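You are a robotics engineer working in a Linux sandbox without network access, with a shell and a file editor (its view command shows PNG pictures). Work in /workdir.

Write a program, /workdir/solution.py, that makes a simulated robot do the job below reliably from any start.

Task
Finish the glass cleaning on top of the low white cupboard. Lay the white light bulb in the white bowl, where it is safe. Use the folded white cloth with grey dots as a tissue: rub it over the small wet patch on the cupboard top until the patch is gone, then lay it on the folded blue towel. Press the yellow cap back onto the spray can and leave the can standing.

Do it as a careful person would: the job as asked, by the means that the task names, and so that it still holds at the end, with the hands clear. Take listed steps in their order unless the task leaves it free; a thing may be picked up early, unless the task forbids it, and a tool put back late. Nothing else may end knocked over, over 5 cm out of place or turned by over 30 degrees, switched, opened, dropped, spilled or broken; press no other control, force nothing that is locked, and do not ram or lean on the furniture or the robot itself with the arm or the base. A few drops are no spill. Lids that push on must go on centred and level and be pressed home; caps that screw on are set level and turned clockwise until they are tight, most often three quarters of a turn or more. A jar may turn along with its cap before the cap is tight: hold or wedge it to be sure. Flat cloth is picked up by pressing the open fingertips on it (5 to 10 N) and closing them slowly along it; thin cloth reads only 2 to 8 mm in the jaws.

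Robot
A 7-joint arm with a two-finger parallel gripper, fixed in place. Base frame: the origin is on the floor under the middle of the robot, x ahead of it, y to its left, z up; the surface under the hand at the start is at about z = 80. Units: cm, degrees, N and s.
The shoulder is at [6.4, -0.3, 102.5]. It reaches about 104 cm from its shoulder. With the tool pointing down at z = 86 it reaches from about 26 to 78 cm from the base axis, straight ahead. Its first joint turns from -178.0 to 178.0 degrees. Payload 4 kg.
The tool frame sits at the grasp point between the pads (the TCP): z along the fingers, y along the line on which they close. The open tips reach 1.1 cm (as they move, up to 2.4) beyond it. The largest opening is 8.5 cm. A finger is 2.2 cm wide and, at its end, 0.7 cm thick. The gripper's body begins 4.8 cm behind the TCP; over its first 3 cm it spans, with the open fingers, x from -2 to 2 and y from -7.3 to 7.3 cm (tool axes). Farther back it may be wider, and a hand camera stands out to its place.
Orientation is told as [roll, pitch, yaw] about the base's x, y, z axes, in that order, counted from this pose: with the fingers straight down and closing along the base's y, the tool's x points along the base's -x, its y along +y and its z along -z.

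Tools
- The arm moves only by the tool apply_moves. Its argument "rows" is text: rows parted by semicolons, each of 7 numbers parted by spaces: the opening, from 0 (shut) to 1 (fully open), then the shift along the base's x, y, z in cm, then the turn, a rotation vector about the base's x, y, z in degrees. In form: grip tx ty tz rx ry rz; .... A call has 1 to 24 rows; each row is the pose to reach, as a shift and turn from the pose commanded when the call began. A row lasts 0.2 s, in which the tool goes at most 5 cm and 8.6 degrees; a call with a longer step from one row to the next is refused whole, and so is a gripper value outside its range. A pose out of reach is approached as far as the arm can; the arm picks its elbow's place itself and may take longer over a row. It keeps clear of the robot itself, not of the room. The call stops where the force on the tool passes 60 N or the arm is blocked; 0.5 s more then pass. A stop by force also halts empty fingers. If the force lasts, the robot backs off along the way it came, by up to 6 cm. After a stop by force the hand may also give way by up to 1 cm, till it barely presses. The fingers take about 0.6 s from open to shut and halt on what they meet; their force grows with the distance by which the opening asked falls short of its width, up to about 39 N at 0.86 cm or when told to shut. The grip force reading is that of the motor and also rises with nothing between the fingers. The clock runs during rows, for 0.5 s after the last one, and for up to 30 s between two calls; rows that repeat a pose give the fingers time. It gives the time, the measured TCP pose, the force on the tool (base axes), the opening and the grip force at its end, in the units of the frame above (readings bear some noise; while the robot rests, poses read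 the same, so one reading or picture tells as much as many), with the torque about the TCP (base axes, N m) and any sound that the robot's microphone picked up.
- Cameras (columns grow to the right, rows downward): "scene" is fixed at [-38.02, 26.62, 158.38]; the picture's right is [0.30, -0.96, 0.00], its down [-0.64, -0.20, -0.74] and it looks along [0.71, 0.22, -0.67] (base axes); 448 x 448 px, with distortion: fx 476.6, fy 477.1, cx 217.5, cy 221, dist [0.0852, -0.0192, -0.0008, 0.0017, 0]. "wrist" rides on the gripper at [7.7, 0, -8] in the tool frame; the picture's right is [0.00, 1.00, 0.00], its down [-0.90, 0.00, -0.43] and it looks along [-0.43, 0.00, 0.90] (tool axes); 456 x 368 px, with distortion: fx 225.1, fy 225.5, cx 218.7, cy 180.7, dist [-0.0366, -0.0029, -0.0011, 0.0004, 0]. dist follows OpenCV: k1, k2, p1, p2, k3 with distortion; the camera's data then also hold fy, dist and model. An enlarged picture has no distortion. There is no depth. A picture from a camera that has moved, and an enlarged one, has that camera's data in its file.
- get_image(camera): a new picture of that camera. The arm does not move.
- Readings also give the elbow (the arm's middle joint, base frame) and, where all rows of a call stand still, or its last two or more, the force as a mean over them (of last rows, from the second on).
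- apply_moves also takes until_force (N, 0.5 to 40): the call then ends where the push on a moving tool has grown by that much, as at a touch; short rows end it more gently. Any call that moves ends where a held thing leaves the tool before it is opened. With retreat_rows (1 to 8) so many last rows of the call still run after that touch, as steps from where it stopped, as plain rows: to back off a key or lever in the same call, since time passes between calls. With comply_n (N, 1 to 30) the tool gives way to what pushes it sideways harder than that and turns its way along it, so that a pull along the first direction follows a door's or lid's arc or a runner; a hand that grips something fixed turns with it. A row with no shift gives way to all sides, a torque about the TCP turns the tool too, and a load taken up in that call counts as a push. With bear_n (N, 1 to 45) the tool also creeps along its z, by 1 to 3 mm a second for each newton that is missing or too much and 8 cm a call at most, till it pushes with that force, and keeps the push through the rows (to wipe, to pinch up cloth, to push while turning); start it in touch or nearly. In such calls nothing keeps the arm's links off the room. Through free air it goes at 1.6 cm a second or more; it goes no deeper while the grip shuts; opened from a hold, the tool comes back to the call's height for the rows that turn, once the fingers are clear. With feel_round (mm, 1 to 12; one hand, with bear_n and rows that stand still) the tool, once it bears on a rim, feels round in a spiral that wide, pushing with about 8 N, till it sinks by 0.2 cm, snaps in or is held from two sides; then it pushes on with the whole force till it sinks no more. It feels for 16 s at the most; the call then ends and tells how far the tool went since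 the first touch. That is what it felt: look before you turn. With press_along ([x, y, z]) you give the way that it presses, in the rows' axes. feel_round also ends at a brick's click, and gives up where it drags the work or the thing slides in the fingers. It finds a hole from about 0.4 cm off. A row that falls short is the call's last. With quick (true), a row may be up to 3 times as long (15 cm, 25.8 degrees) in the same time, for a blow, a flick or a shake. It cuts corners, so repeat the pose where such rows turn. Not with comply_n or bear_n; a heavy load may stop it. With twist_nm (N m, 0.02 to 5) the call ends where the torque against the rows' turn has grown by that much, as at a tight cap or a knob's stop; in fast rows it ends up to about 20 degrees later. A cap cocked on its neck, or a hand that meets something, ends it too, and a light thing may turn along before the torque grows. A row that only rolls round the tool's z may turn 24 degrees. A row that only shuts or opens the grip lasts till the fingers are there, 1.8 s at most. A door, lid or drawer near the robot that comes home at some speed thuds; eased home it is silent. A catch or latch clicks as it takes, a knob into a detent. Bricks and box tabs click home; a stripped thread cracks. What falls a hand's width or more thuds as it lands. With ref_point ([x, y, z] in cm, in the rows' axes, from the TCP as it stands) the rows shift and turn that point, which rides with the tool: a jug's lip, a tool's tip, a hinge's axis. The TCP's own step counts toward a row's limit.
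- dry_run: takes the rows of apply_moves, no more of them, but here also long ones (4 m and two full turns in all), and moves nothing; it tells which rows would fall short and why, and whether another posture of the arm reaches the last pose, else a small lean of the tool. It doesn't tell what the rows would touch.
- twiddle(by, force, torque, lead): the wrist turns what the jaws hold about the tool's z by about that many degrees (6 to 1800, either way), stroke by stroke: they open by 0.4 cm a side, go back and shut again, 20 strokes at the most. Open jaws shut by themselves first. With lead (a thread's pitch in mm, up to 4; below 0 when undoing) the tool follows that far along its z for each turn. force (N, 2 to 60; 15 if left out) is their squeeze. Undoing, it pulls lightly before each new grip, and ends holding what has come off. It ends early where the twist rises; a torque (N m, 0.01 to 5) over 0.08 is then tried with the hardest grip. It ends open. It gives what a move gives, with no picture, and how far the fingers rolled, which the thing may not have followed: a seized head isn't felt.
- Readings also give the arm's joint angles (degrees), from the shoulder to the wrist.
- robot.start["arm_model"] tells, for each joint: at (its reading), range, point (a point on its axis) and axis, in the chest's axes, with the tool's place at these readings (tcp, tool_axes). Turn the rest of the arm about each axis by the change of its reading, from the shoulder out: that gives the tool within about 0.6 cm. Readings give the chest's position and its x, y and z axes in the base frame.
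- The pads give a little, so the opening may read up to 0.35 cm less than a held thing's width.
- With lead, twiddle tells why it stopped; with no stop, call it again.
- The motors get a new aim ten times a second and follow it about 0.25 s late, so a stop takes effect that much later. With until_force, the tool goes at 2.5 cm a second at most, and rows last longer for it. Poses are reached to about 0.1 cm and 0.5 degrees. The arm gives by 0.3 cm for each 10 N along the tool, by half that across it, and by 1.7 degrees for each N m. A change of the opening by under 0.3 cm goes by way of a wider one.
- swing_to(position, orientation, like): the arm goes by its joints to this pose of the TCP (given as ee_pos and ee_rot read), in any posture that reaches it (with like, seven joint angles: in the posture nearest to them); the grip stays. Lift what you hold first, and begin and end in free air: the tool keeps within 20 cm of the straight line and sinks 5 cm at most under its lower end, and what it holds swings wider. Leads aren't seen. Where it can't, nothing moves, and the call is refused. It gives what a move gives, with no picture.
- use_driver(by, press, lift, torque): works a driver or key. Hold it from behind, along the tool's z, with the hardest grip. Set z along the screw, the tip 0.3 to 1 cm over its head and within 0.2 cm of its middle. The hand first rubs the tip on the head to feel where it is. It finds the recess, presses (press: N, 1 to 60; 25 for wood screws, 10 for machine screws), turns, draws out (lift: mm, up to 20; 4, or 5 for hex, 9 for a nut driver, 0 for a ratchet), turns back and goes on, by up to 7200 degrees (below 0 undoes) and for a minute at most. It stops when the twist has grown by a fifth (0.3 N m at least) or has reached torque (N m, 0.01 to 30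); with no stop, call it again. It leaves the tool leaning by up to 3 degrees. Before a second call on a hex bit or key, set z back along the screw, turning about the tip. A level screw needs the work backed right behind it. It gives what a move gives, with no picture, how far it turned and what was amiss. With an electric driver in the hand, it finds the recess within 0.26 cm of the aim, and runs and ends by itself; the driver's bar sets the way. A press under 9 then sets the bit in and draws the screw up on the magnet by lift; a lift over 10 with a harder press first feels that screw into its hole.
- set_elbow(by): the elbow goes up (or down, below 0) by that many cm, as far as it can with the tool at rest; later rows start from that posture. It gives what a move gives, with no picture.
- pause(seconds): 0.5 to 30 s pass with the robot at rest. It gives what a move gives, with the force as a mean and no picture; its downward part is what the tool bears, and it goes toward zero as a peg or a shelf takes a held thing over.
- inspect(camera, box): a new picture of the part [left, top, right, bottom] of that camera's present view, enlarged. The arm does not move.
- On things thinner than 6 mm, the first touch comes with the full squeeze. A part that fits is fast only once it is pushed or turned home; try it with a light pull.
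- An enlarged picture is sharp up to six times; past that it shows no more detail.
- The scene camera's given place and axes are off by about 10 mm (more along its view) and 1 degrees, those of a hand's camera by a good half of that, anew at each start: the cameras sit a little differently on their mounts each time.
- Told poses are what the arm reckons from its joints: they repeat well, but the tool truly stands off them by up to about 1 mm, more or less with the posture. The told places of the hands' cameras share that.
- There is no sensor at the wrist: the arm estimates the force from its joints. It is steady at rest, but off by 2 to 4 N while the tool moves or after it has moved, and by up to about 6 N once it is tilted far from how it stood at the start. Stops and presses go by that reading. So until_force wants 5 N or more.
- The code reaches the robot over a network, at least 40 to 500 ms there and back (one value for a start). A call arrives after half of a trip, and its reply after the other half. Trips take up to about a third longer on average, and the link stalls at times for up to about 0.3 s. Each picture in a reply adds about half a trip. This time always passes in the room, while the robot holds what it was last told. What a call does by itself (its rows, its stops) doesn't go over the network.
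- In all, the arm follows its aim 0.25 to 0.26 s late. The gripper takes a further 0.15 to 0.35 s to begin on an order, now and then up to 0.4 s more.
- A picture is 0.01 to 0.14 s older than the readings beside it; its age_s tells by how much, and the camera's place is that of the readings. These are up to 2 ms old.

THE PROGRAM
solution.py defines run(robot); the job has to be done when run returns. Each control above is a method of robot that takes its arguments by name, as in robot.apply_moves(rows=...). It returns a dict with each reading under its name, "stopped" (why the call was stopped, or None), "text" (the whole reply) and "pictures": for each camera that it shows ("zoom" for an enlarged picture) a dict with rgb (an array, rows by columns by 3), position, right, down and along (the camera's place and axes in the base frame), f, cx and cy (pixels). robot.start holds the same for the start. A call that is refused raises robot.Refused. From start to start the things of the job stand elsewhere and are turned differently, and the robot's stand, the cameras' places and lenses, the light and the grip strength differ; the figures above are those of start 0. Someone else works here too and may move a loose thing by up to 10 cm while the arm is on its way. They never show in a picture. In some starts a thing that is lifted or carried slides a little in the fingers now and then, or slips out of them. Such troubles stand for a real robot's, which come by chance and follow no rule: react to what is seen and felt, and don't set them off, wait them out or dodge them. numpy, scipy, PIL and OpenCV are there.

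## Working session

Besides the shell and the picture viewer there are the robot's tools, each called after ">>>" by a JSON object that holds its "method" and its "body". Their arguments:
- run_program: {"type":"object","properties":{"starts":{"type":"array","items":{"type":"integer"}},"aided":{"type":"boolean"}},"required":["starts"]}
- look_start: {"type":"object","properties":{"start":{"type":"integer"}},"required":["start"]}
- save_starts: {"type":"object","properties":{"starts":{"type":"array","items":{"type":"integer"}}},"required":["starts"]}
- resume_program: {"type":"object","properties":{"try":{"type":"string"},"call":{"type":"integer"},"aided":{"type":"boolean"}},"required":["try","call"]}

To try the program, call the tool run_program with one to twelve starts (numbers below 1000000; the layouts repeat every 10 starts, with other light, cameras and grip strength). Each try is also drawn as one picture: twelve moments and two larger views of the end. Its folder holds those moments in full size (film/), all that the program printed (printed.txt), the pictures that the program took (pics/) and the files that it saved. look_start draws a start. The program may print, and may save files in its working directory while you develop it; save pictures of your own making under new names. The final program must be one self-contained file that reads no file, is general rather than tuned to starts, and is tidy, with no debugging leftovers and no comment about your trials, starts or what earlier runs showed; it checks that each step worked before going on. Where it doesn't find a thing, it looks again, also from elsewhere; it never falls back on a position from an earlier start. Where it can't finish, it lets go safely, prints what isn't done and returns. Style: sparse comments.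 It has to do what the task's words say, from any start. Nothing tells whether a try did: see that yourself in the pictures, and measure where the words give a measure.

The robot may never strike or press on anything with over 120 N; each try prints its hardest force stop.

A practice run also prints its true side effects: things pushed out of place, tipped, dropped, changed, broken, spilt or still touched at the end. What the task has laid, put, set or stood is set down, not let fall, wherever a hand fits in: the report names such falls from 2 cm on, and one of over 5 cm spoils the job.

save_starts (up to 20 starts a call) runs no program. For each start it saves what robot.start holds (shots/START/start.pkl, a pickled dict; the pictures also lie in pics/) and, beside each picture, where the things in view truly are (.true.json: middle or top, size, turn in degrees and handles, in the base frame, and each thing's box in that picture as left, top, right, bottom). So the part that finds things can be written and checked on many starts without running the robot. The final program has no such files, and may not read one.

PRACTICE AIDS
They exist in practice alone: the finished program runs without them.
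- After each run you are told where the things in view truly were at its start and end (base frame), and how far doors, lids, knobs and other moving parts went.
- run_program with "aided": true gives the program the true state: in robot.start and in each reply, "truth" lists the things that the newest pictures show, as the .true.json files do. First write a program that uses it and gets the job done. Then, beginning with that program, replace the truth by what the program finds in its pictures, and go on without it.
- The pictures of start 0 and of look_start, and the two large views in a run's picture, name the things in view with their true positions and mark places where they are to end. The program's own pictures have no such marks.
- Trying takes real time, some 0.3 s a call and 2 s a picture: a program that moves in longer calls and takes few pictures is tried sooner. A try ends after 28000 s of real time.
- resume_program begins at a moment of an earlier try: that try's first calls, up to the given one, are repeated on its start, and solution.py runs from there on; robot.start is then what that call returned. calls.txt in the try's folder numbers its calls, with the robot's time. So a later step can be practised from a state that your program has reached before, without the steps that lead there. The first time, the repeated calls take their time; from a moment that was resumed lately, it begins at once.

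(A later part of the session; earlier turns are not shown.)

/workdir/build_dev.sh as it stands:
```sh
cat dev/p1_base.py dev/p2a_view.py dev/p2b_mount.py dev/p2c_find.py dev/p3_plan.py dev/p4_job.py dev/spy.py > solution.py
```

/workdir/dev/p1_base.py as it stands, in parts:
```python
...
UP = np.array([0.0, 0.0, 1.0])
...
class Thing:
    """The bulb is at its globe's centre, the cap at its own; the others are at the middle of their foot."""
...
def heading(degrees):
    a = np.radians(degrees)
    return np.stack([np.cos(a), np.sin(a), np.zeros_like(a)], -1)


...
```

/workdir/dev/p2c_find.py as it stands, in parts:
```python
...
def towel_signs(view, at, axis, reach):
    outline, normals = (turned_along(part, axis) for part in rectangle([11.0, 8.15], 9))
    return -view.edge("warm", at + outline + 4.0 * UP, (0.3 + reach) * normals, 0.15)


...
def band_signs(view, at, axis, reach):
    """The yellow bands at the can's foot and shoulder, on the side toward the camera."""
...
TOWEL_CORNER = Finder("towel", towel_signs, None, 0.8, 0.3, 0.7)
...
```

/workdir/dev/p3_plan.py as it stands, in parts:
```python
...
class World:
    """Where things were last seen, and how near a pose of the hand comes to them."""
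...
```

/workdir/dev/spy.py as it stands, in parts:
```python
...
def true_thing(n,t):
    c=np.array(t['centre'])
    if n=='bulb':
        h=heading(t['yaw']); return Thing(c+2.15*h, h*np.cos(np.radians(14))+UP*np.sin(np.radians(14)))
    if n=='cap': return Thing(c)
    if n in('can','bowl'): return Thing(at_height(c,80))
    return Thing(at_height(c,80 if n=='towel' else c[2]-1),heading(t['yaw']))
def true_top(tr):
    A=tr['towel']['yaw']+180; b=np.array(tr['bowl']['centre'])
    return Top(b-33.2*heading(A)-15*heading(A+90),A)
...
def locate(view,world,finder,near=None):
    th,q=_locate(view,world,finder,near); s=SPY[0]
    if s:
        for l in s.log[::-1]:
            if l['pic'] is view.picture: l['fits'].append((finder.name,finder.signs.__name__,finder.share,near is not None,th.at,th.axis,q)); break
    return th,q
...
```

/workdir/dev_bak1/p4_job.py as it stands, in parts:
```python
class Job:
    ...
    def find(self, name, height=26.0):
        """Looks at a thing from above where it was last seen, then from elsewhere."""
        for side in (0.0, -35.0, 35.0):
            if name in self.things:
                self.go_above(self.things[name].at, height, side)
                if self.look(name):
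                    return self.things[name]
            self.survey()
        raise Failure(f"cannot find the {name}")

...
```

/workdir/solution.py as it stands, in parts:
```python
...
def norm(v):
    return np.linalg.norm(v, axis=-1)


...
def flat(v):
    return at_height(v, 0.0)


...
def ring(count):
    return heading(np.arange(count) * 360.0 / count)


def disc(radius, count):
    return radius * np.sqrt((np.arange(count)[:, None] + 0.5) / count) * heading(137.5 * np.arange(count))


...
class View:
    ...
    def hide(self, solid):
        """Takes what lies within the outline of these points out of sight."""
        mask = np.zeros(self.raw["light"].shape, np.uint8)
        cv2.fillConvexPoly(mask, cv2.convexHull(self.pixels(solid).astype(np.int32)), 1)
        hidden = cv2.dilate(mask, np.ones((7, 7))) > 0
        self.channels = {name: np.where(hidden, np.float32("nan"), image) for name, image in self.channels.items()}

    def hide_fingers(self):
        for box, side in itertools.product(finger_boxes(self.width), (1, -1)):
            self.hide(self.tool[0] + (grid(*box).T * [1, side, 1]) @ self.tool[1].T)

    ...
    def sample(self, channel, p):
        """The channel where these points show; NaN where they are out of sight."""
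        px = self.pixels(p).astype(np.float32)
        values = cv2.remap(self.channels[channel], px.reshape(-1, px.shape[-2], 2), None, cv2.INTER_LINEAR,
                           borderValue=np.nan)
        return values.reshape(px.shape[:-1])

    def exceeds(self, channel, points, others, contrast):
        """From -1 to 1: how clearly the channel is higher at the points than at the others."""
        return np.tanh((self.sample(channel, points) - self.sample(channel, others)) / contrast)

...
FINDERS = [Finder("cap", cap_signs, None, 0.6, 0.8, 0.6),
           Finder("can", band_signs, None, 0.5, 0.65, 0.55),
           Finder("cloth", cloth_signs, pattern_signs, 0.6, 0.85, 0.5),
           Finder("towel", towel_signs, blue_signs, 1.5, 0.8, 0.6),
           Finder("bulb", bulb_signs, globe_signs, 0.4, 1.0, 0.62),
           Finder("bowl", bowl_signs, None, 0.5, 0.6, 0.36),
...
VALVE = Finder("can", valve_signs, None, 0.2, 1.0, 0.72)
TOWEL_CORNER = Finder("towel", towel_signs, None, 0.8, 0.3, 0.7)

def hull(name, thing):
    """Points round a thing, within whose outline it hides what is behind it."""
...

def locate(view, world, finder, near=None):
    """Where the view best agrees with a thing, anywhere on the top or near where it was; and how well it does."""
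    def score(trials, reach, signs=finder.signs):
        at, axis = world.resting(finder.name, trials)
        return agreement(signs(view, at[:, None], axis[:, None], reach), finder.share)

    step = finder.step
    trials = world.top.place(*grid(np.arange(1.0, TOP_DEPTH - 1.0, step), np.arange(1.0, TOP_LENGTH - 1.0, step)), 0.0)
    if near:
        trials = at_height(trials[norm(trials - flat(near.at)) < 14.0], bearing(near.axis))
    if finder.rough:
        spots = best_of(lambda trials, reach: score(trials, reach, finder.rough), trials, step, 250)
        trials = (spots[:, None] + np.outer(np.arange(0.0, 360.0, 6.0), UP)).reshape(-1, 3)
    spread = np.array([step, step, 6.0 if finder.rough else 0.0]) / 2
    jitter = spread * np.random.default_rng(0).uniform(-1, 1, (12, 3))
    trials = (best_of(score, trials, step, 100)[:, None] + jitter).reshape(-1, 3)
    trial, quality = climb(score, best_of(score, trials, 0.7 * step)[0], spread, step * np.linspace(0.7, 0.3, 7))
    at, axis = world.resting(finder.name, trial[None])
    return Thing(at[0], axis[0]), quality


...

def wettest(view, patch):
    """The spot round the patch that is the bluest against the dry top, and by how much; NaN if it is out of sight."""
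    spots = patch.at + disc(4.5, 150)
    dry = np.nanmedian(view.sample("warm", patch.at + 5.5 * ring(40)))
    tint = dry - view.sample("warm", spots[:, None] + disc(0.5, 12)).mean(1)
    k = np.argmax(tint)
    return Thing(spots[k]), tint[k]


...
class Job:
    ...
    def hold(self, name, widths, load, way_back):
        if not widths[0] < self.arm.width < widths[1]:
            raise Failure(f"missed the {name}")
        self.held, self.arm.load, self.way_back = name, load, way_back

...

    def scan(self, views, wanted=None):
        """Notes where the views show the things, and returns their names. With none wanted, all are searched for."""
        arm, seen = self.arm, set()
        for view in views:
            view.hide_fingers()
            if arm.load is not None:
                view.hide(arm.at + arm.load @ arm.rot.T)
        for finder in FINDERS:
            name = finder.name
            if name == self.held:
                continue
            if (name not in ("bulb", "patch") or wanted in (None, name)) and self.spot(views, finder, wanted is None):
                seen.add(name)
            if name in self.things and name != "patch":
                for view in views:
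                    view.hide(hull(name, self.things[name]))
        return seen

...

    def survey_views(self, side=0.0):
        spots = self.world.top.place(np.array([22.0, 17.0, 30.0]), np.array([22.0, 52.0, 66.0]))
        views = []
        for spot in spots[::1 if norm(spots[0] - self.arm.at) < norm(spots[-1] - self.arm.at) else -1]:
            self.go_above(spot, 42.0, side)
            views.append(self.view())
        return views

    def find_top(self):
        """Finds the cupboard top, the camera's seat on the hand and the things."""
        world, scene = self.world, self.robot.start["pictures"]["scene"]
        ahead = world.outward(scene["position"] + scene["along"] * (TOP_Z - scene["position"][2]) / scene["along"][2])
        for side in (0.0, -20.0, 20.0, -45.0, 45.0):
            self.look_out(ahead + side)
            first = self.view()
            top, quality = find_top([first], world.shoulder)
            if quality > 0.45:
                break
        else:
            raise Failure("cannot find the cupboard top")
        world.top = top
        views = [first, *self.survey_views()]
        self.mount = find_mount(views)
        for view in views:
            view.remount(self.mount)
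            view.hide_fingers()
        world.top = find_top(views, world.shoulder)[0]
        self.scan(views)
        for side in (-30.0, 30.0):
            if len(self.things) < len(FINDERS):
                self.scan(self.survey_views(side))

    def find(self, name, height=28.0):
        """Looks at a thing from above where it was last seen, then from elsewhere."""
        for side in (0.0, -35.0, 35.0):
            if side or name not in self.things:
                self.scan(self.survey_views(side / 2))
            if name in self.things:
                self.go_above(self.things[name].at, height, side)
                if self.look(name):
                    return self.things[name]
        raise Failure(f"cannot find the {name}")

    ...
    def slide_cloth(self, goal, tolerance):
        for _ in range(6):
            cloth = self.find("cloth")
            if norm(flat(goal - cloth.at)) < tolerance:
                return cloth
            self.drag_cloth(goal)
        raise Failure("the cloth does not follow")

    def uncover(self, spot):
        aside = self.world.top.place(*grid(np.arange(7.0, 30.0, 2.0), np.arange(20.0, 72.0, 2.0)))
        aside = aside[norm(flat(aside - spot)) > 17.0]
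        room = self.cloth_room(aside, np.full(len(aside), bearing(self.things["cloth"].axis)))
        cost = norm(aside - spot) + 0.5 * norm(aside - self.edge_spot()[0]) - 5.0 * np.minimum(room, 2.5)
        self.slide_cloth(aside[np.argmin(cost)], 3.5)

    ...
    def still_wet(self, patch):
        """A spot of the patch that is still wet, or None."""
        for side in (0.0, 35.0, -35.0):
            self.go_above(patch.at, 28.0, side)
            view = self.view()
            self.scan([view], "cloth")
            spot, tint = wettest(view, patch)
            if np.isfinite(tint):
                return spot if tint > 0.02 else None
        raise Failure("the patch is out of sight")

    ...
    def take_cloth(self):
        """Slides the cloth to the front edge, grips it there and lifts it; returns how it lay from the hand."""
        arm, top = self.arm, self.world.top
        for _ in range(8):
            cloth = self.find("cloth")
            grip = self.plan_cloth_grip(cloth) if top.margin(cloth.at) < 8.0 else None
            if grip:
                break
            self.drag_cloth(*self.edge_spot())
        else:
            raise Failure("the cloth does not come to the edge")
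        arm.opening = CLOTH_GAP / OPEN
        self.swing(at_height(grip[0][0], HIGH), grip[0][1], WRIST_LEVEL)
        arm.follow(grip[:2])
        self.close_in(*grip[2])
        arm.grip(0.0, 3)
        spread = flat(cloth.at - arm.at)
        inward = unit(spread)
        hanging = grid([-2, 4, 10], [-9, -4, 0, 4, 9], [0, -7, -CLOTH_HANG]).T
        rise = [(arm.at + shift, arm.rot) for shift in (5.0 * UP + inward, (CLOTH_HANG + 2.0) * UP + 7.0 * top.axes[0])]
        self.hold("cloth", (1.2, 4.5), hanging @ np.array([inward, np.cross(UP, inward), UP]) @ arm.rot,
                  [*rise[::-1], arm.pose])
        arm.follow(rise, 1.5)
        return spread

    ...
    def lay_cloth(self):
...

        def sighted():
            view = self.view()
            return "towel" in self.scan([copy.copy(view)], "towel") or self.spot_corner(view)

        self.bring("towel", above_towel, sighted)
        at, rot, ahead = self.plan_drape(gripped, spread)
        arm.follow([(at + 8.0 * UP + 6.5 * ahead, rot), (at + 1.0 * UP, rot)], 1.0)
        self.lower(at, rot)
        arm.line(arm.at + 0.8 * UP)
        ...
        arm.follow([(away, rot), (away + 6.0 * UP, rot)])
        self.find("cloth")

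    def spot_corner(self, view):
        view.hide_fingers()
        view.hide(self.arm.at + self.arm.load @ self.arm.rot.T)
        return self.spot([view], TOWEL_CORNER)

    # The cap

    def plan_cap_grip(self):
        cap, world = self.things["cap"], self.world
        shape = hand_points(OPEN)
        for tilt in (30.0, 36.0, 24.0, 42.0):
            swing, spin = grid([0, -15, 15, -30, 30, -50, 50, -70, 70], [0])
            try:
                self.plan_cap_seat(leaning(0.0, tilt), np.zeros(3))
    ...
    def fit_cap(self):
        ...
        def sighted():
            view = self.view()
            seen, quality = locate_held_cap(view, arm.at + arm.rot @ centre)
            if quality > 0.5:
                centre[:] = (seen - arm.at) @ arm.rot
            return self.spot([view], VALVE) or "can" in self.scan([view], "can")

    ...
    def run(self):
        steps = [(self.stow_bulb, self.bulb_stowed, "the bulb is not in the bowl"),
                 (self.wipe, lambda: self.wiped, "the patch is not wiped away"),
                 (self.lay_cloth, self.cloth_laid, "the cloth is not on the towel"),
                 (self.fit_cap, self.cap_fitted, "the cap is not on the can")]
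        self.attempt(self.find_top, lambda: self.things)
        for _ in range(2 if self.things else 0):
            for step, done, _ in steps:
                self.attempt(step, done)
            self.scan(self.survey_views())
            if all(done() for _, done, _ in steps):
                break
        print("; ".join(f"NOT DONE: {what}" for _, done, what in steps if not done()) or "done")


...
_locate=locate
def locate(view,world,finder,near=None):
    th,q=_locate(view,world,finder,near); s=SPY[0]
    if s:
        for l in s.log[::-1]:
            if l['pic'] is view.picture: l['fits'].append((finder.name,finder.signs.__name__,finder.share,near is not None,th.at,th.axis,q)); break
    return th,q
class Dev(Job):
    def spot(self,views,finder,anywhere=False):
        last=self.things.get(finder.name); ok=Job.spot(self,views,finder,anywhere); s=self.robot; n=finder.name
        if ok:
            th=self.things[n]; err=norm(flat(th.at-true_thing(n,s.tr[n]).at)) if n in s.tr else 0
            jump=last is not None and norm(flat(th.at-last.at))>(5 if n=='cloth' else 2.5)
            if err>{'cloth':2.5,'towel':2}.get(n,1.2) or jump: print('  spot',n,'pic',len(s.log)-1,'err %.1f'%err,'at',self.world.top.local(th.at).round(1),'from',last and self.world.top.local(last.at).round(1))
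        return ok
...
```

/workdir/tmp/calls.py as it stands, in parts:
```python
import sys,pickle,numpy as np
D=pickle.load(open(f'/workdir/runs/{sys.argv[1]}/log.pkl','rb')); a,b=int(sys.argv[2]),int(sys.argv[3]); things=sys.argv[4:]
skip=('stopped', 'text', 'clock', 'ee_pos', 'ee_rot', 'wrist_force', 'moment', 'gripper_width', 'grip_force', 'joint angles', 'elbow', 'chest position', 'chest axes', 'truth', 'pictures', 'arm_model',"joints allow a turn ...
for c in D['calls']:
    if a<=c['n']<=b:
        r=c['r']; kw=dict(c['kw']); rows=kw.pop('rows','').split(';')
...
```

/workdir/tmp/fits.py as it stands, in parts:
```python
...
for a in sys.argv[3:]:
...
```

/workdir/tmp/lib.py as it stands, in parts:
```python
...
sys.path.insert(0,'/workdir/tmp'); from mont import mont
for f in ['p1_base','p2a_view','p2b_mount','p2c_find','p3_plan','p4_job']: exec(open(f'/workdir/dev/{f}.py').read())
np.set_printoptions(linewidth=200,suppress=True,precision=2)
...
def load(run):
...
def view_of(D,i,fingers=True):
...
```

View /workdir/tmp/a.png

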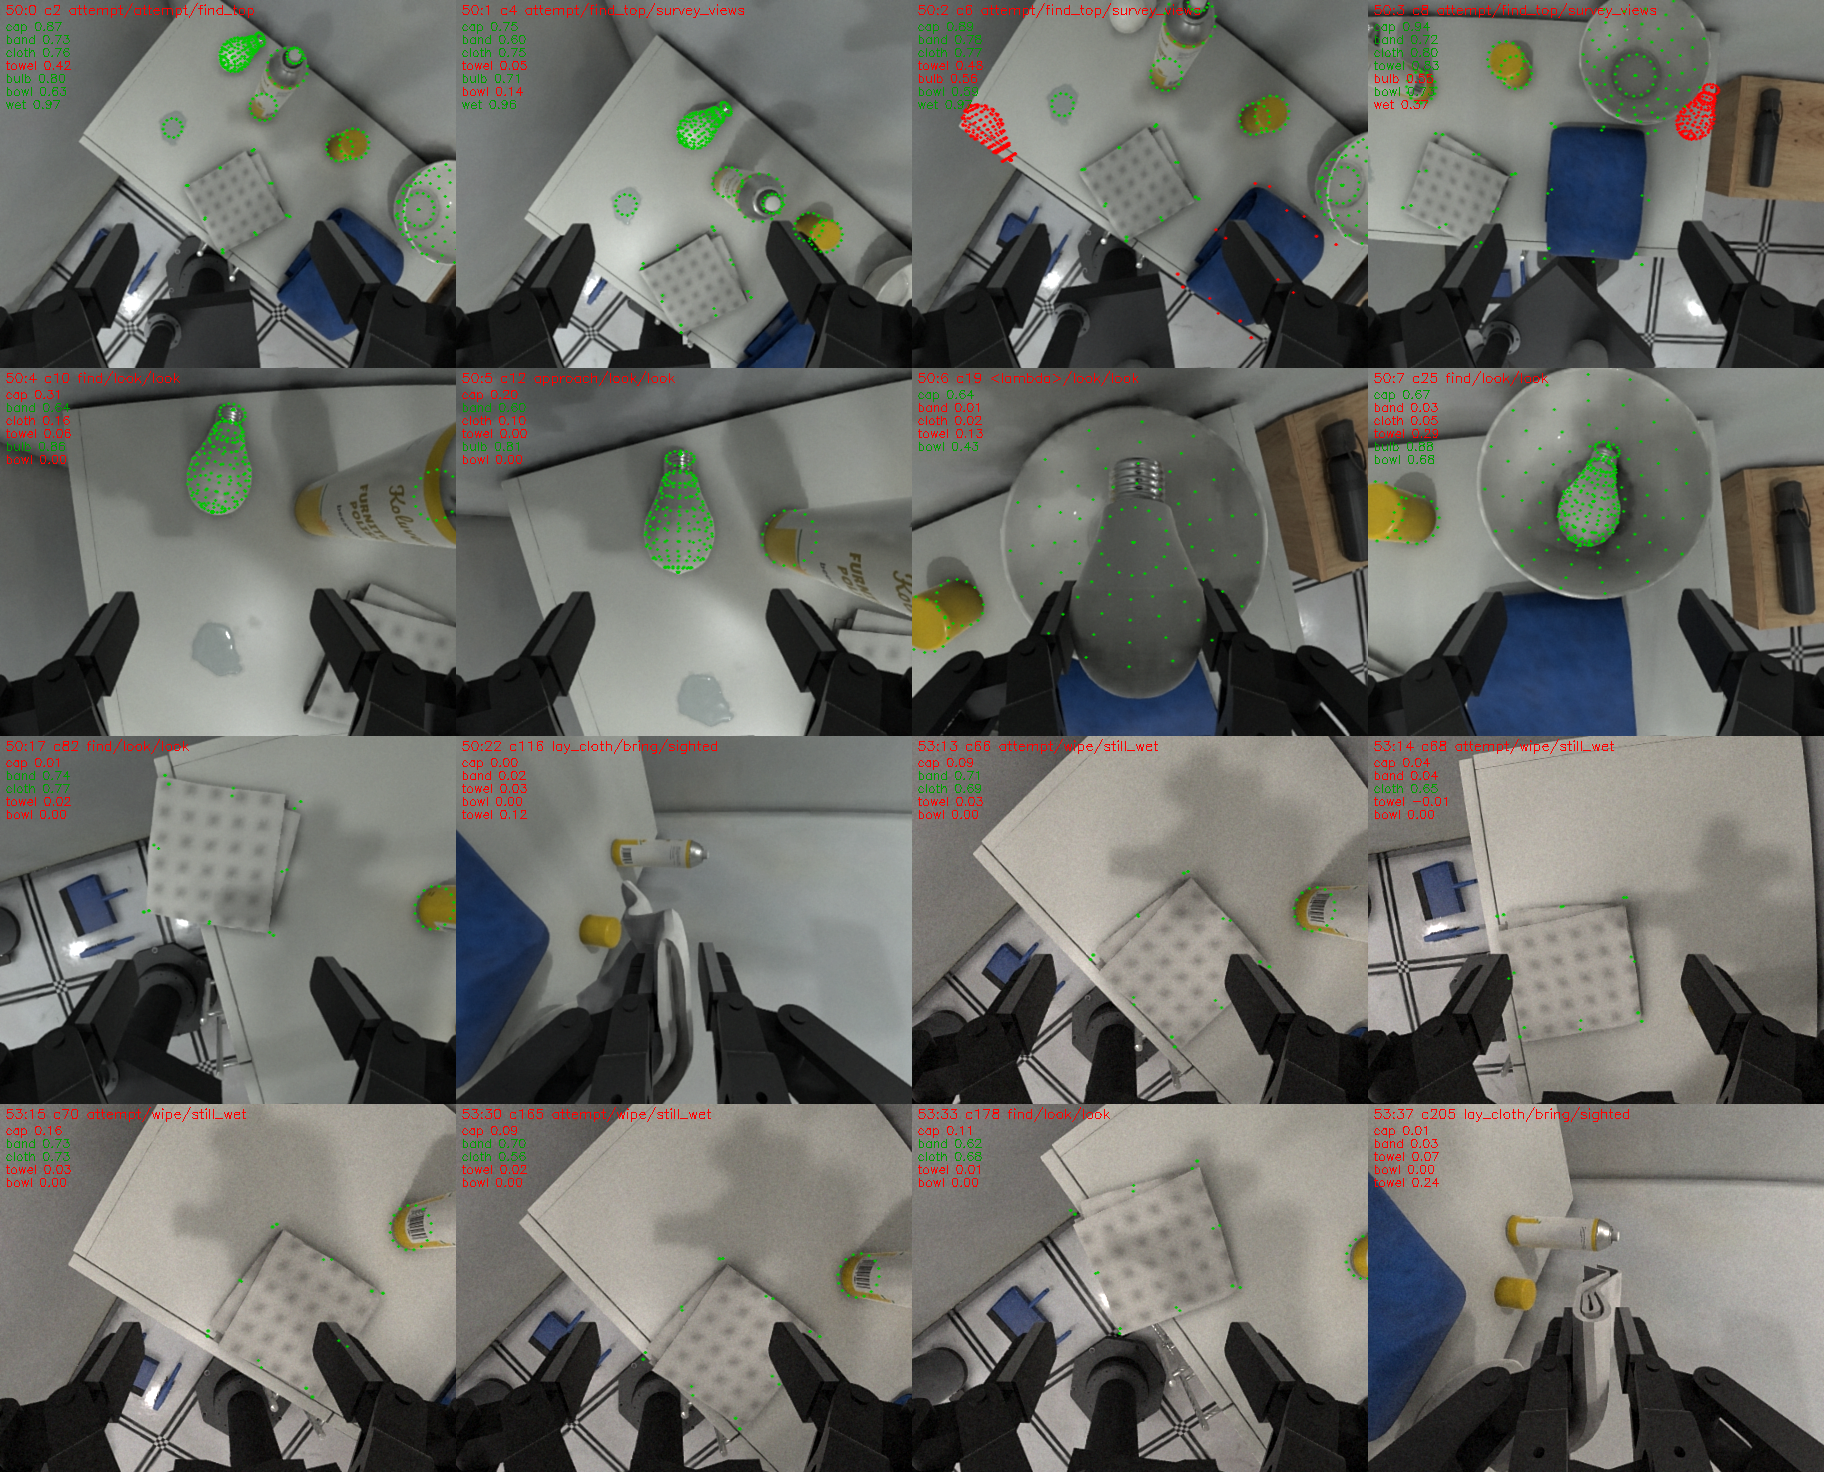

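```bash
cd /workdir && cat > tmp/f1.py <<'E'
exec(open('/workdir/tmp/lib.py').read())
mounts=pickle.load(open('tmp/mounts3.pkl','rb'))
rng=np.random.default_rng(0)
for run in [f'017_start{k}' for k in range(40,50)]+['018_start50','018_start53']:
    D=pickle.load(open(f'runs/{run}/log.pkl','rb')); W=World(D['start']); W.top=true_top(D['log'][0]['tr']); D['mount']=D.get('mount',mounts.get(run))
    for i,l in enumerate(D['log']):
        if l['w']<3 and 'dist' in l['pic'] and l['pic']['rgb'].shape[0]==368:
            v=view_of(D,i); tr=true_thing('towel',l['tr']['towel']); out=[]
            for share in (0.15,0.2,0.25):
                F=TOWEL_CORNER._replace(share=share)
                th,q=locate(v,W,F,Thing(tr.at+5*heading(rng.uniform(0,360)),tr.axis)); out.append('q%.2f %s'%(q,((th.at-tr.at)@W.top.axes.T)[:2]))
            print(run,i,np.isfinite(towel_signs(v,tr.at[None,None],tr.axis[None,None],0.3)).sum(),*out)
D=load('018_start50'); v=view_of(D,4); W=D['W']; tr=D['log'][4]['things']['can']
print(band_signs(v,tr.at[None,None],UP,0.2))
E
OMP_NUM_THREADS=1 python3 tmp/f1.py
```

```text
017_start40 21 16 q0.74 [-1.51 -1.3 ] q0.74 [-1.51 -1.3 ] q0.74 [-1.51 -1.3 ]
017_start41 22 16 q0.80 [-1.22 -0.79] q0.80 [-1.22 -0.79] q0.80 [-1.22 -0.79]
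017_start42 21 14 q0.85 [-1.56 -1.04] q0.85 [-1.56 -1.04] q0.85 [-1.56 -1.04]
017_start43 22 16 q0.84 [-1.11 -1.1 ] q0.84 [-1.11 -1.1 ] q0.84 [-1.11 -1.1 ]
017_start44 23 15 q0.79 [-1.29 -1.07] q0.79 [-1.29 -1.07] q0.79 [-1.29 -1.07]
017_start45 22 16 q0.71 [-1.32 -0.91] q0.71 [-1.32 -0.91] q0.71 [-1.32 -0.91]
017_start46 21 17 q0.76 [-1.43 -1.  ] q0.76 [-1.43 -1.  ] q0.76 [-1.43 -1.  ]
017_start47 22 16 q0.83 [-1.06 -0.94] q0.83 [-1.06 -0.94] q0.83 [-1.06 -0.94]
017_start48 22 16 q0.76 [-1.17 -1.31] q0.76 [-1.17 -1.31] q0.76 [-1.17 -1.31]
017_start49 23 17 q0.68 [-1.23 -0.1 ] q0.68 [-1.23 -0.1 ] q0.68 [-1.23 -0.1 ]
018_start50 18 16 q0.76 [-0.98 -1.25] q0.76 [-0.98 -1.25] q0.76 [-0.98 -1.25]
018_start50 22 16 q0.83 [-1.01 -0.97] q0.83 [-1.01 -0.97] q0.83 [-1.01 -0.97]
018_start53 34 18 q0.74 [-1.11 -1.14] q0.74 [-1.11 -1.14] q0.74 [-1.11 -1.14]
018_start53 37 16 q0.77 [-1.18 -1.24] q0.77 [-1.18 -1.24] q0.77 [-1.18 -1.24]
[[-0.06  0.45  0.72  0.86  0.91  0.95  0.96  0.92  0.95  0.88  0.83   nan   nan   nan   nan   nan   nan   nan   nan   nan   nan   nan]]
```

```bash
cd /workdir && cat > tmp/ed.py <<'E'
def sub(path, old, new):
    path='/workdir/dev/'+path+'.py'; s=open(path).read()
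    assert s.count(old)==1, (path, old, s.count(old))
    open(path,'w').write(s.replace(old,new))
def between(path, a, b, new):
    path='/workdir/dev/'+path+'.py'; s=open(path).read()
    assert s.count(a)==1, (path, a, s.count(a))
    i=s.index(a); j=s.index(b,i+1) if b else len(s)
    open(path,'w').write(s[:i]+new+s[j:])
E
python3 - <<'E'
exec(open('/workdir/tmp/ed.py').read())
sub('p2c_find','def locate(view, world, finder, near=None):','def locate(view, world, finder, near=None, within=14.0):')
sub('p2c_find','flat(near.at)) < 14.0]','flat(near.at)) < within]')
sub('p2c_find','towel_signs, None, 0.8, 0.3, 0.7)','towel_signs, None, 0.8, 0.35, 0.55)')
between('p2c_find','def wettest(',None,'''def wettest(view, patch):
    """The spot round the patch that is the bluest against the dry top, and by how much; NaN if it is out of sight."""
    spots = patch.at + disc(4.5, 150)
    dry = np.nanmedian(view.sample("warm", patch.at + 5.5 * ring(40)))
    tint = dry - view.sample("warm", spots[:, None] + disc(0.5, 12)).mean(1)
    k = np.argmax(np.where(np.isnan(tint) & (norm(spots - patch.at) > 3.0), 0.0, tint))
    return Thing(spots[k]), tint[k]
''')
sub('p2c_find','''    k = np.argmax(np.where(np.isnan(tint) & (norm(spots - patch.at) > 3.0), 0.0, tint))
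    return Thing(spots[k]), tint[k]
''','''    tint[np.isnan(tint) & (norm(spots - patch.at) > 3.0)] = 0.0
    return Thing(spots[np.argmax(tint)]), tint.max()
''')
sub('p2a_view','''    def exceeds(self''','''    def shows(self, p):
        return np.isfinite(self.sample("light", p[None])[0])

    def exceeds(self''')
between('p4_job','    def scan(','    def survey_views(','''    def scan(self, views, wanted=None, anywhere=False):
        """Notes where the views show the things, nearest to the camera first; tells whether the wanted one is seen."""
        arm, found = self.arm, False
        for view in views:
            view.hide_fingers()
            if arm.load is not None:
                view.hide(arm.at + arm.load @ arm.rot.T)
        for finder in FINDERS:
            name, last = finder.name, self.things.get(finder.name)
            if name == self.held:
                continue
            expected = last and any(view.shows(last.at) for view in views)
            if name == wanted:
                found = self.spot(views, finder, [14.0, None] if anywhere else [14.0])
            elif anywhere and (expected or not last):
                self.spot(views, finder, [1.5, 14.0, None])
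            elif expected and name not in ("bulb", "patch"):
                self.spot(views, finder, [1.5, 14.0])
            if name in self.things and name != "patch":
                for view in views:
                    view.hide(hull(name, self.things[name]))
        return found

    def spot(self, views, finder, ranges):
        """Searches ever wider (None: all over) round a thing's last place; in that place less evidence will do."""
        last = self.things.get(finder.name)
        for within in ranges if last else [None]:
            fits = [locate(view, self.world, finder, within and last, within) for view in views]
            thing, quality = max(fits, key=lambda fit: fit[1])
            if quality > finder.least - 0.12 * bool(last and norm(thing.at - last.at) < 1.5):
                self.things[finder.name] = thing
                return True
        return False

    def look(self, name):
        return self.scan([self.view()], name)

''')
sub('p4_job','''        self.scan(views)
        for side in (-30.0, 30.0):
            if len(self.things) < len(FINDERS):
                self.scan(self.survey_views(side))
''','''        self.scan(views, anywhere=True)
        for side in (-30.0, 30.0):
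            if len(self.things) < len(FINDERS):
                self.survey(side=side)

    def survey(self, wanted=None, side=0.0):
        self.scan(self.survey_views(side), wanted, anywhere=True)
''')
sub('p4_job','self.scan(self.survey_views(side / 2))','self.survey(name, side / 2)')
sub('p4_job','            self.scan(self.survey_views())\n','            self.survey()\n')
sub('p4_job','''        def sighted():
            view = self.view()
            return "towel" in self.scan([copy.copy(view)], "towel") or self.spot_corner(view)
''','''        def sighted():
            view = self.view()
            view.hide_fingers()
            towel, quality = locate(view, self.world, TOWEL_CORNER, self.things["towel"])
            if quality > TOWEL_CORNER.least and norm(towel.at - self.things["towel"].at) > 3.0:
                self.things["towel"] = towel
            return quality > TOWEL_CORNER.least
''')
between('p4_job','    def spot_corner(','    # The cap','')
sub('p4_job','self.spot([view], VALVE) or "can" in self.scan([view], "can")','self.spot([view], VALVE, [14.0]) or self.scan([view], "can")')
sub('p4_job','self.scan([view], "cloth")\n','self.scan([view])\n')
sub('p4_job','flat(aside - spot)) > 17.0]','flat(aside - spot)) > 18.0]')
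sub('p4_job','self.slide_cloth(aside[np.argmin(cost)], 3.5)','self.slide_cloth(aside[np.argmin(cost)], 3.0)')
sub('p4_job','''        self.hold("cloth", (1.2, 4.5), hanging @ np.array([inward, np.cross(UP, inward), UP]) @ arm.rot,
                  [*rise[::-1], arm.pose])
''','''        self.hold("cloth", (1.2, 4.5), hanging @ np.array([inward, np.cross(UP, inward), UP]) @ arm.rot,
                  [(rise[1][0] + 6.0 * top.axes[0], arm.rot), (arm.at + 2.5 * UP + 6.0 * top.axes[0], arm.rot)])
''')
sub('spy','def locate(view,world,finder,near=None):\n    th,q=_locate(view,world,finder,near)','def locate(view,world,finder,near=None,within=14.0):\n    th,q=_locate(view,world,finder,near,within)')
sub('spy','''    def spot(self,views,finder,anywhere=False):
        last=self.things.get(finder.name); ok=Job.spot(self,views,finder,anywhere)''','''    def spot(self,views,finder,ranges):
        last=self.things.get(finder.name); ok=Job.spot(self,views,finder,ranges)''')
E
sh build_dev.sh; python3 -c "exec(open('solution.py').read())"
```

```text
(no output)
```

>>> {"method": "run_program", "body": {"starts": [101,102,104,105,106,107]}}

```text
start 101: the program ran to its end; ended at 379 s after 150 calls; force stops 0; side effects: none; picture: runs/019_start101/film.png
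truly, at the start (base frame, cm): light bulb middle [17.7, 74.2, 82.9], turned 103.0 degrees; serving bowl middle [56.1, 43.4, 84.0], turned -135.0 degrees; folded cleaning cloth middle [22.0, 48.3, 81.0], turned 43.0 degrees; folded hand towel middle [36.8, 32.5, 82.7], turned -135.0 degrees; furniture polish can middle [30.3, 65.2, 89.7], turned 79.0 degrees; lid middle [41.0, 58.0, 82.6], turned -135.0 degrees
truly, at the end (base frame, cm): light bulb middle [55.9, 43.4, 83.7], turned 105.0 degrees; serving bowl middle [56.1, 43.4, 84.0], turned -135.0 degrees; folded cleaning cloth middle [37.1, 32.9, 86.5], turned 1.0 degrees; folded hand towel middle [36.8, 32.5, 82.7], turned -135.0 degrees; furniture polish can middle [30.2, 65.3, 89.7], turned 79.0 degrees; lid middle [30.2, 65.3, 99.0], turned -124.0 degrees
truly, parts that move: left low cupboard door turns from 0 (shut) to 108 (open) degrees: 0 at the start, 0 to 0 on the way, -0 at the end; right low cupboard door turns from 0 (shut) to 108 (open) degrees: 0 at the start, 0 to 0 on the way, 0 at the end
find_top ok call 8 pic 4 t 18.1 cpu 10
   {'cap': [33.0, 36.4], 'can': [30.3, 48.8], 'cloth': [12.7, 42.2], 'towel': [12.2, 20.5], 'bulb': [29.1, 66.0], 'bowl': [33.4, 15.1], 'patch': [14.7, 66.1]}
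stow_bulb ok call 25 pic 8 t 68.7 cpu 5
  spot cloth pic 13 err 0.0 at [12.1 53.9 80. ] from [11. 48. 80.]
wipe ok call 90 pic 17 t 224.6 cpu 5
lay_cloth: it found no way there; nothing moved
   call 104 ['lay_cloth:1220', 'take_cloth:1189', 'swing:766', 'swing:716', 'call:1358', 'call:67', '_answer:53'] [  3.44  51.94 111.99] 7.01
lay_cloth ok call 126 pic 24 t 333.5 cpu 4
  call 140 snap stopped in row 13: the force on the tool changed by as much  [30.35, 65.41, 99.26] 5.6 
fit_cap ok call 143 pic 28 t 368.9 cpu 1
done

start 102: the program ran to its end; ended at 69 s after 40 calls; force stops 0; side effects: none; picture: runs/019_start102/film.png
truly, at the start (base frame, cm): light bulb middle [10.8, 84.4, 82.9], turned 39.0 degrees; serving bowl middle [52.5, 39.8, 84.0], turned -135.0 degrees; folded cleaning cloth middle [14.7, 48.2, 81.0], turned 69.0 degrees; folded hand towel middle [33.2, 29.0, 82.7], turned -135.0 degrees; furniture polish can middle [27.7, 66.5, 89.7], turned -104.0 degrees; lid middle [37.5, 54.4, 82.6], turned -135.0 degrees
truly, at the end (base frame, cm): light bulb middle [10.8, 84.4, 82.9], turned 39.0 degrees; serving bowl middle [52.5, 39.8, 84.0], turned -135.0 degrees; folded cleaning cloth middle [14.7, 48.2, 81.0], turned 69.0 degrees; folded hand towel middle [33.2, 29.0, 82.7], turned -135.0 degrees; furniture polish can middle [27.7, 66.5, 89.7], turned -104.0 degrees
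find_top: it found no way there; nothing moved
   call 8 ['find_top:909', 'survey_views:892', 'go_above:799', 'travel:758', 'look_out:772', 'swing:766', 'swing:716', 'call:1358', 'call:67', '_answer:53'] [ -3.92  35.17 111.98] 8.52
find_top: it found no way there; nothing moved
   call 17 ['find_top:909', 'survey_views:892', 'go_above:799', 'travel:758', 'look_out:772', 'swing:766', 'swing:716', 'call:1358', 'call:67', '_answer:53'] [ -3.79  35.21 111.91] 8.52
find_top: it found no way there; nothing moved
   call 26 ['find_top:909', 'survey_views:892', 'go_above:799', 'travel:758', 'look_out:772', 'swing:766', 'swing:716', 'call:1358', 'call:67', '_answer:53'] [ -3.84  35.3  111.95] 8.52
find_top: it found no way there; nothing moved
   call 35 ['find_top:909', 'survey_views:892', 'go_above:799', 'travel:758', 'look_out:772', 'swing:766', 'swing:716', 'call:1358', 'call:67', '_answer:53'] [ -3.83  35.3  111.99] 8.52
find_top FAILED call 36 pic 12 t 69.3 cpu 15
NOT DONE: the bulb is not in the bowl; NOT DONE: the patch is not wiped away; NOT DONE: the cloth is not on the towel; NOT DONE: the cap is not on the can

start 104: the program ran to its end; ended at 302 s after 137 calls; force stops 0; side effects: none; picture: runs/019_start104/film.png
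truly, at the start (base frame, cm): light bulb middle [54.3, 56.9, 82.9], turned -180.0 degrees; serving bowl middle [65.3, -4.0, 84.0], turned 180.0 degrees; folded cleaning cloth middle [46.4, 24.9, 81.0], turned 11.0 degrees; folded hand towel middle [44.0, 2.0, 82.7], turned 180.0 degrees; furniture polish can middle [65.7, 25.4, 89.7], turned 102.0 degrees
truly, at the end (base frame, cm): light bulb middle [65.4, -4.2, 83.8], turned 174.0 degrees; serving bowl middle [65.3, -4.0, 84.0], turned 180.0 degrees; folded cleaning cloth middle [43.9, 1.9, 86.5], turned -35.0 degrees; folded hand towel middle [44.0, 2.0, 82.7], turned 180.0 degrees; furniture polish can middle [65.8, 25.4, 89.7], turned 102.0 degrees; lid middle [65.8, 25.4, 99.0], turned 157.0 degrees
truly, parts that move: left low cupboard door turns from 0 (shut) to 108 (open) degrees: 0 at the start, 0 to 0 on the way, 0 at the end; right low cupboard door turns from 0 (shut) to 108 (open) degrees: 0 at the start, 0 to 0 on the way, 0 at the end
find_top ok call 8 pic 4 t 13.3 cpu 8
   {'cap': [33.0, 36.4], 'can': [33.6, 44.5], 'cloth': [14.2, 44.0], 'towel': [12.3, 20.5], 'bulb': [20.0, 76.4], 'bowl': [33.3, 15.3], 'patch': [14.4, 66.2]}
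stow_bulb ok call 25 pic 8 t 58.0 cpu 5
wipe ok call 77 pic 16 t 169.8 cpu 4
  spot cloth pic 18 err 0.0 at [ 5.  61.4 80. ] from [ 4.8 66.6 80. ]
lay_cloth ok call 114 pic 22 t 266.5 cpu 4
  call 128 snap stopped in row 11: the force on the tool changed by as much  [65.82, 25.37, 99.29] 5.68 
fit_cap ok call 131 pic 26 t 295.3 cpu 1
done

start 105: the program ran to its end; ended at 295 s after 136 calls; force stops 0; side effects: none; picture: runs/019_start105/film.png
truly, at the start (base frame, cm): light bulb middle [16.1, 78.3, 82.9], turned 115.0 degrees; serving bowl middle [56.1, 43.4, 84.0], turned -135.0 degrees; folded cleaning cloth middle [21.1, 52.8, 81.0], turned -26.0 degrees; folded hand towel middle [36.8, 32.5, 82.7], turned -135.0 degrees; furniture polish can middle [27.6, 70.2, 89.7], turned -60.0 degrees
truly, at the end (base frame, cm): light bulb middle [55.8, 43.1, 83.8], turned 118.0 degrees; serving bowl middle [56.1, 43.4, 84.0], turned -135.0 degrees; folded cleaning cloth middle [37.8, 31.9, 86.5], turned -6.0 degrees; folded hand towel middle [36.8, 32.5, 82.7], turned -135.0 degrees; furniture polish can middle [27.6, 70.3, 89.7], turned -60.0 degrees; lid middle [27.6, 70.3, 99.0], turned -120.0 degrees
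truly, parts that move: left low cupboard door turns from 0 (shut) to 108 (open) degrees: 0 at the start, 0 to 0 on the way, 0 at the end; right low cupboard door turns from 0 (shut) to 108 (open) degrees: 0 at the start, 0 to 0 on the way, 0 at the end
find_top ok call 10 pic 5 t 15.8 cpu 9
   {'cap': [32.8, 35.9], 'can': [31.8, 54.0], 'cloth': [14.4, 46.5], 'towel': [11.7, 20.6], 'bulb': [30.4, 70.3], 'bowl': [32.7, 14.6], 'patch': [14.8, 65.9]}
stow_bulb ok call 27 pic 9 t 62.1 cpu 5
wipe ok call 75 pic 16 t 163.8 cpu 4
lay_cloth ok call 113 pic 22 t 259.8 cpu 3
  call 127 snap stopped in row 10: the force on the tool changed by as much  [27.64, 70.39, 99.25] 5.64 
fit_cap ok call 130 pic 26 t 287.8 cpu 1
done

start 106: the program ran to its end; ended at 293 s after 137 calls; force stops 0; side effects: none; picture: runs/019_start106/film.png
truly, at the start (base frame, cm): light bulb middle [16.5, 78.2, 82.9], turned 61.0 degrees; serving bowl middle [56.1, 43.4, 84.0], turned -135.0 degrees; folded cleaning cloth middle [22.1, 52.3, 81.0], turned 96.0 degrees; folded hand towel middle [36.8, 32.5, 82.7], turned -135.0 degrees; furniture polish can middle [30.2, 72.3, 89.7], turned 78.0 degrees
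truly, at the end (base frame, cm): light bulb middle [55.8, 43.2, 83.8], turned 67.0 degrees; serving bowl middle [56.1, 43.3, 84.0], turned -135.0 degrees; folded cleaning cloth middle [35.1, 31.1, 88.1], turned 101.0 degrees; folded hand towel middle [36.8, 32.5, 82.7], turned -135.0 degrees; furniture polish can middle [30.2, 72.3, 89.7], turned 79.0 degrees; lid middle [30.2, 72.3, 99.0], turned -122.0 degrees
truly, parts that move: left low cupboard door turns from 0 (shut) to 108 (open) degrees: 0 at the start, 0 to 0 on the way, 0 at the end; right low cupboard door turns from 0 (shut) to 108 (open) degrees: 0 at the start, 0 to 0 on the way, 0 at the end
find_top ok call 9 pic 4 t 14.9 cpu 8
   {'cap': [32.5, 36.5], 'can': [35.3, 54.2], 'cloth': [15.4, 45.3], 'towel': [11.8, 20.6], 'bulb': [31.9, 68.6], 'bowl': [32.9, 15.4], 'patch': [14.6, 66.2]}
stow_bulb ok call 26 pic 8 t 57.3 cpu 4
wipe ok call 76 pic 15 t 161.2 cpu 4
lay_cloth ok call 114 pic 21 t 257.4 cpu 3
  call 128 snap stopped in row 13: the force on the tool changed by as much  [30.34, 72.5, 99.33] 5.6 
fit_cap ok call 131 pic 25 t 286.2 cpu 1
done

start 107: the program ran to its end; ended at 340 s after 153 calls; force stops 0; side effects: none; picture: runs/019_start107/film.png
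truly, at the start (base frame, cm): light bulb middle [27.5, 79.6, 82.9], turned -57.0 degrees; serving bowl middle [56.1, 43.4, 84.0], turned -135.0 degrees; folded cleaning cloth middle [24.1, 51.8, 81.0], turned -63.0 degrees; folded hand towel middle [36.8, 32.5, 82.7], turned -135.0 degrees; furniture polish can middle [35.7, 67.3, 89.7], turned -48.0 degrees
truly, at the end (base frame, cm): light bulb middle [27.5, 79.6, 82.9], turned -57.0 degrees; serving bowl middle [56.1, 43.4, 84.0], turned -135.0 degrees; folded cleaning cloth middle [37.1, 31.6, 86.5], turned -83.0 degrees; folded hand towel middle [36.0, 32.6, 82.7], turned -138.0 degrees; furniture polish can middle [35.7, 67.3, 89.7], turned -48.0 degrees; lid middle [35.7, 67.3, 99.0], turned -127.0 degrees
truly, parts that move: left low cupboard door turns from 0 (shut) to 108 (open) degrees: 0 at the start, 0 to 0 on the way, 0 at the end; right low cupboard door turns from 0 (shut) to 108 (open) degrees: 0 at the start, 0 to 0 on the way, 0 at the end
find_top ok call 9 pic 4 t 17.6 cpu 7
   {'cap': [33.0, 36.4], 'can': [35.7, 46.7], 'cloth': [18.5, 43.6], 'towel': [11.8, 20.6], 'bulb': [38.3, 59.2], 'bowl': [33.0, 15.1], 'patch': [14.7, 66.4]}
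stow_bulb: found no way to grip the bulb
   call 11 ['stow_bulb:1025', 'approach:942', 'plan_bulb_grip:995'] [22.74 74.05 94.22] 8.51
stow_bulb: found no way to grip the bulb
   call 15 ['stow_bulb:1025', 'approach:942', 'plan_bulb_grip:995'] [22.88 73.79 94.2 ] 8.51
stow_bulb: found no way to grip the bulb
   call 19 ['stow_bulb:1025', 'approach:942', 'plan_bulb_grip:995'] [22.88 73.84 94.18] 8.51
stow_bulb: found no way to grip the bulb
   call 23 ['stow_bulb:1025', 'approach:942', 'plan_bulb_grip:995'] [22.91 73.79 94.2 ] 8.51
stow_bulb FAILED call 25 pic 8 t 59.5 cpu 7
  spot cloth pic 9 err 0.0 at [15.5 56.8 80. ] from [15. 62. 80.]
wipe ok call 78 pic 16 t 178.3 cpu 4
lay_cloth ok call 108 pic 21 t 261.0 cpu 3
  call 122 snap stopped in row 14: the force on the tool changed by as much  [35.7, 67.42, 99.29] 5.6 
fit_cap ok call 125 pic 25 t 290.9 cpu 1
stow_bulb: found no way to grip the bulb
   call 133 ['stow_bulb:1025', 'approach:942', 'plan_bulb_grip:995'] [22.73 73.87 94.25] 8.51
stow_bulb: found no way to grip the bulb
   call 137 ['stow_bulb:1025', 'approach:942', 'plan_bulb_grip:995'] [22.88 73.89 94.1 ] 8.51
stow_bulb: found no way to grip the bulb
   call 141 ['stow_bulb:1025', 'approach:942', 'plan_bulb_grip:995'] [22.82 73.91 94.19] 8.51
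stow_bulb: found no way to grip the bulb
   call 145 ['stow_bulb:1025', 'approach:942', 'plan_bulb_grip:995'] [22.77 73.79 94.21] 8.51
stow_bulb FAILED call 147 pic 32 t 332.0 cpu 5
NOT DONE: the bulb is not in the bowl
```

```bash
cd /workdir; python3 tmp/calls.py 019_start102 1 10 | cut -c1-330; python3 tmp/calls.py 019_start101 100 112 | cut -c1-330; python3 tmp/fits.py tmp/a.png 4 019_start102:0-2 019_start107:3-5 019_start106:18-21 019_start106:25-26
```

```text
1 1.0 2 [1.0, 0.0, 0.0, 1.4, 0.0, 0.0, 0.0]  [39.84, 22.91, 112.02] F [0.6, 0.9, -0.3] w 8.52 0.1 ('q', [21, 14, -17, 78, 4, 89, 142])   
2 8.9 1 [] {'position': [30.353857269374696, 40.48462975177655, 116.43418979933077], 'orientation': [0.0, 26.00000000000001, -120.51678044532164], 'like': [59.483219554678314, 10.0, 0.0, 100.0, 0.0, 60.0, 0.0]} [30.35, 40.48, 116.48] F [1.7, 0.3, -0.4] w 8.52 0.0 ('q', [64, 3, 6, 88, -1, 63, 2])   
3 get_image 
4 12.5 8 [1.0, -21.4, 16.3, -4.6, -6.1, 1.8, 27.7]  [8.94, 56.85, 111.83] F [2.0, 0.3, 0.2] w 8.52 0.1 ('q', [84, 21, -5, 70, 2, 69, -1])   
5 get_image 
6 15.6 8 [1.0, -12.9, -21.6, -0.5, 7.9, 2.7, 42.3]  [-3.95, 35.17, 111.32] F [2.6, -0.7, 0.6] w 8.52 0.1 ('q', [69, -10, -18, 109, -24, 61, 50])   
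7 get_image 
8 20.1 2 [1.0, 0.0, 0.0, 0.7, 0.0, 0.0, 0.0]  [-3.92, 35.17, 111.98] F [2.6, -2.0, -1.0] w 8.52 0.1 ('q', [69, -10, -18, 108, -24, 62, 50])   
9 21.4 2 [1.0, 0.0, 0.0, 0.0, 0.0, 0.0, 0.0]  [-3.93, 35.18, 111.96] F [2.6, -1.7, -0.9] w 8.52 0.0 ('q', [69, -10, -18, 108, -24, 62, 50])   
10 22.4 2 [1.0, 0.0, 0.0, 0.0, 0.0, 0.0, 0.0]  [-3.93, 35.18, 111.97] F [2.8, -1.7, -0.9] w 8.52 0.1 ('q', [69, -10, -18, 108, -24, 62, 50])   
100 252.1 3 [0.7, 0.0, 0.0, 4.0, 0.0, 0.0, 0.0]  [-1.98, 60.43, 85.08] F [-1.5, -0.2, 2.9] w 5.6 0.3 ('q', [96, 50, -2, 64, 1, 65, -50]) stopped in row 3: the held thing left the too  
101 253.3 1 [0.7, 0.5, 0.0, 2.9, -0.0, -0.6, -0.1]  [-1.51, 60.21, 87.38] F [-1.1, -1.2, -1.0] w 5.6 0.1 ('q', [97, 49, -1, 63, 1, 68, -50])   
102 256.7 12 [1.0, 4.9, -8.2, 10.5, 21.1, -2.3, 67.7]  [3.47, 51.99, 97.85] F [-0.4, 0.9, -2.6] w 8.51 0.1 ('q', [67, 24, -28, 97, 4, 44, 23])   
103 get_image 
104 260.9 9 [0.8, 0.0, 0.0, 14.2, 0.0, 0.0, 0.0]  [3.44, 51.94, 111.99] F [-2.1, -0.8, -1.2] w 7.01 0.0 ('q', [66, 18, -30, 77, 1, 68, 23])   
105 263.0 2 [1.0, 0.0, 0.0, 0.0, 0.0, 0.0, 0.0]  [3.43, 51.94, 111.99] F [-1.9, -0.6, -1.3] w 8.4 0.1 ('q', [66, 18, -30, 77, 1, 68, 23])   
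106 266.2 11 [1.0, 27.2, -25.8, -10.1, 0.1, 0.1, -68.8]  [30.64, 26.19, 101.86] F [-1.5, 0.1, -1.8] w 8.4 0.1 ('q', [37, -4, -9, 120, -2, 44, 3])   
107 get_image 
108 270.1 10 [1.0, -26.7, 22.2, -4.0, -0.3, 0.0, 45.5]  [3.94, 48.39, 97.8] F [-0.5, -0.6, -1.3] w 8.4 0.0 ('q', [70, 18, -29, 105, 14, 40, -12])   
109 get_image 
110 274.4 9 [0.8, 0.0, 0.0, 14.2, 0.0, 0.0, 0.0]  [3.93, 48.33, 112.03] F [-1.9, -1.0, -1.3] w 7.01 0.0 ('q', [66, 11, -32, 85, 8, 65, -6])   
111 283.5 1 [] {'position': [-2.9299241400366336, 44.99924898865411, 112.0], 'orientation': [76.0, 3.81666561775622e-14, 60.9626370737522], 'like': [61.16516017452955, 10.0, 0.0, 100.0, 85.0, -75.0, 60.0]} [-2.95, 45.06, 112.0] F [-1.6, 1.9, -0.1] w 7.01 0.1 ('q', [46, 20, -19, 118, 102, -74, 45])   
112 288.0 18 [0.8, -1.7, -1.8, -30.7, -0.1, 0.2, -8.8]  [-4.67, 43.15, 81.27] F [-2.9, 2.1, 0.3] w 7.01 0.1 ('q', [50, 70, -14, 132, 76, -66, 114])   
```

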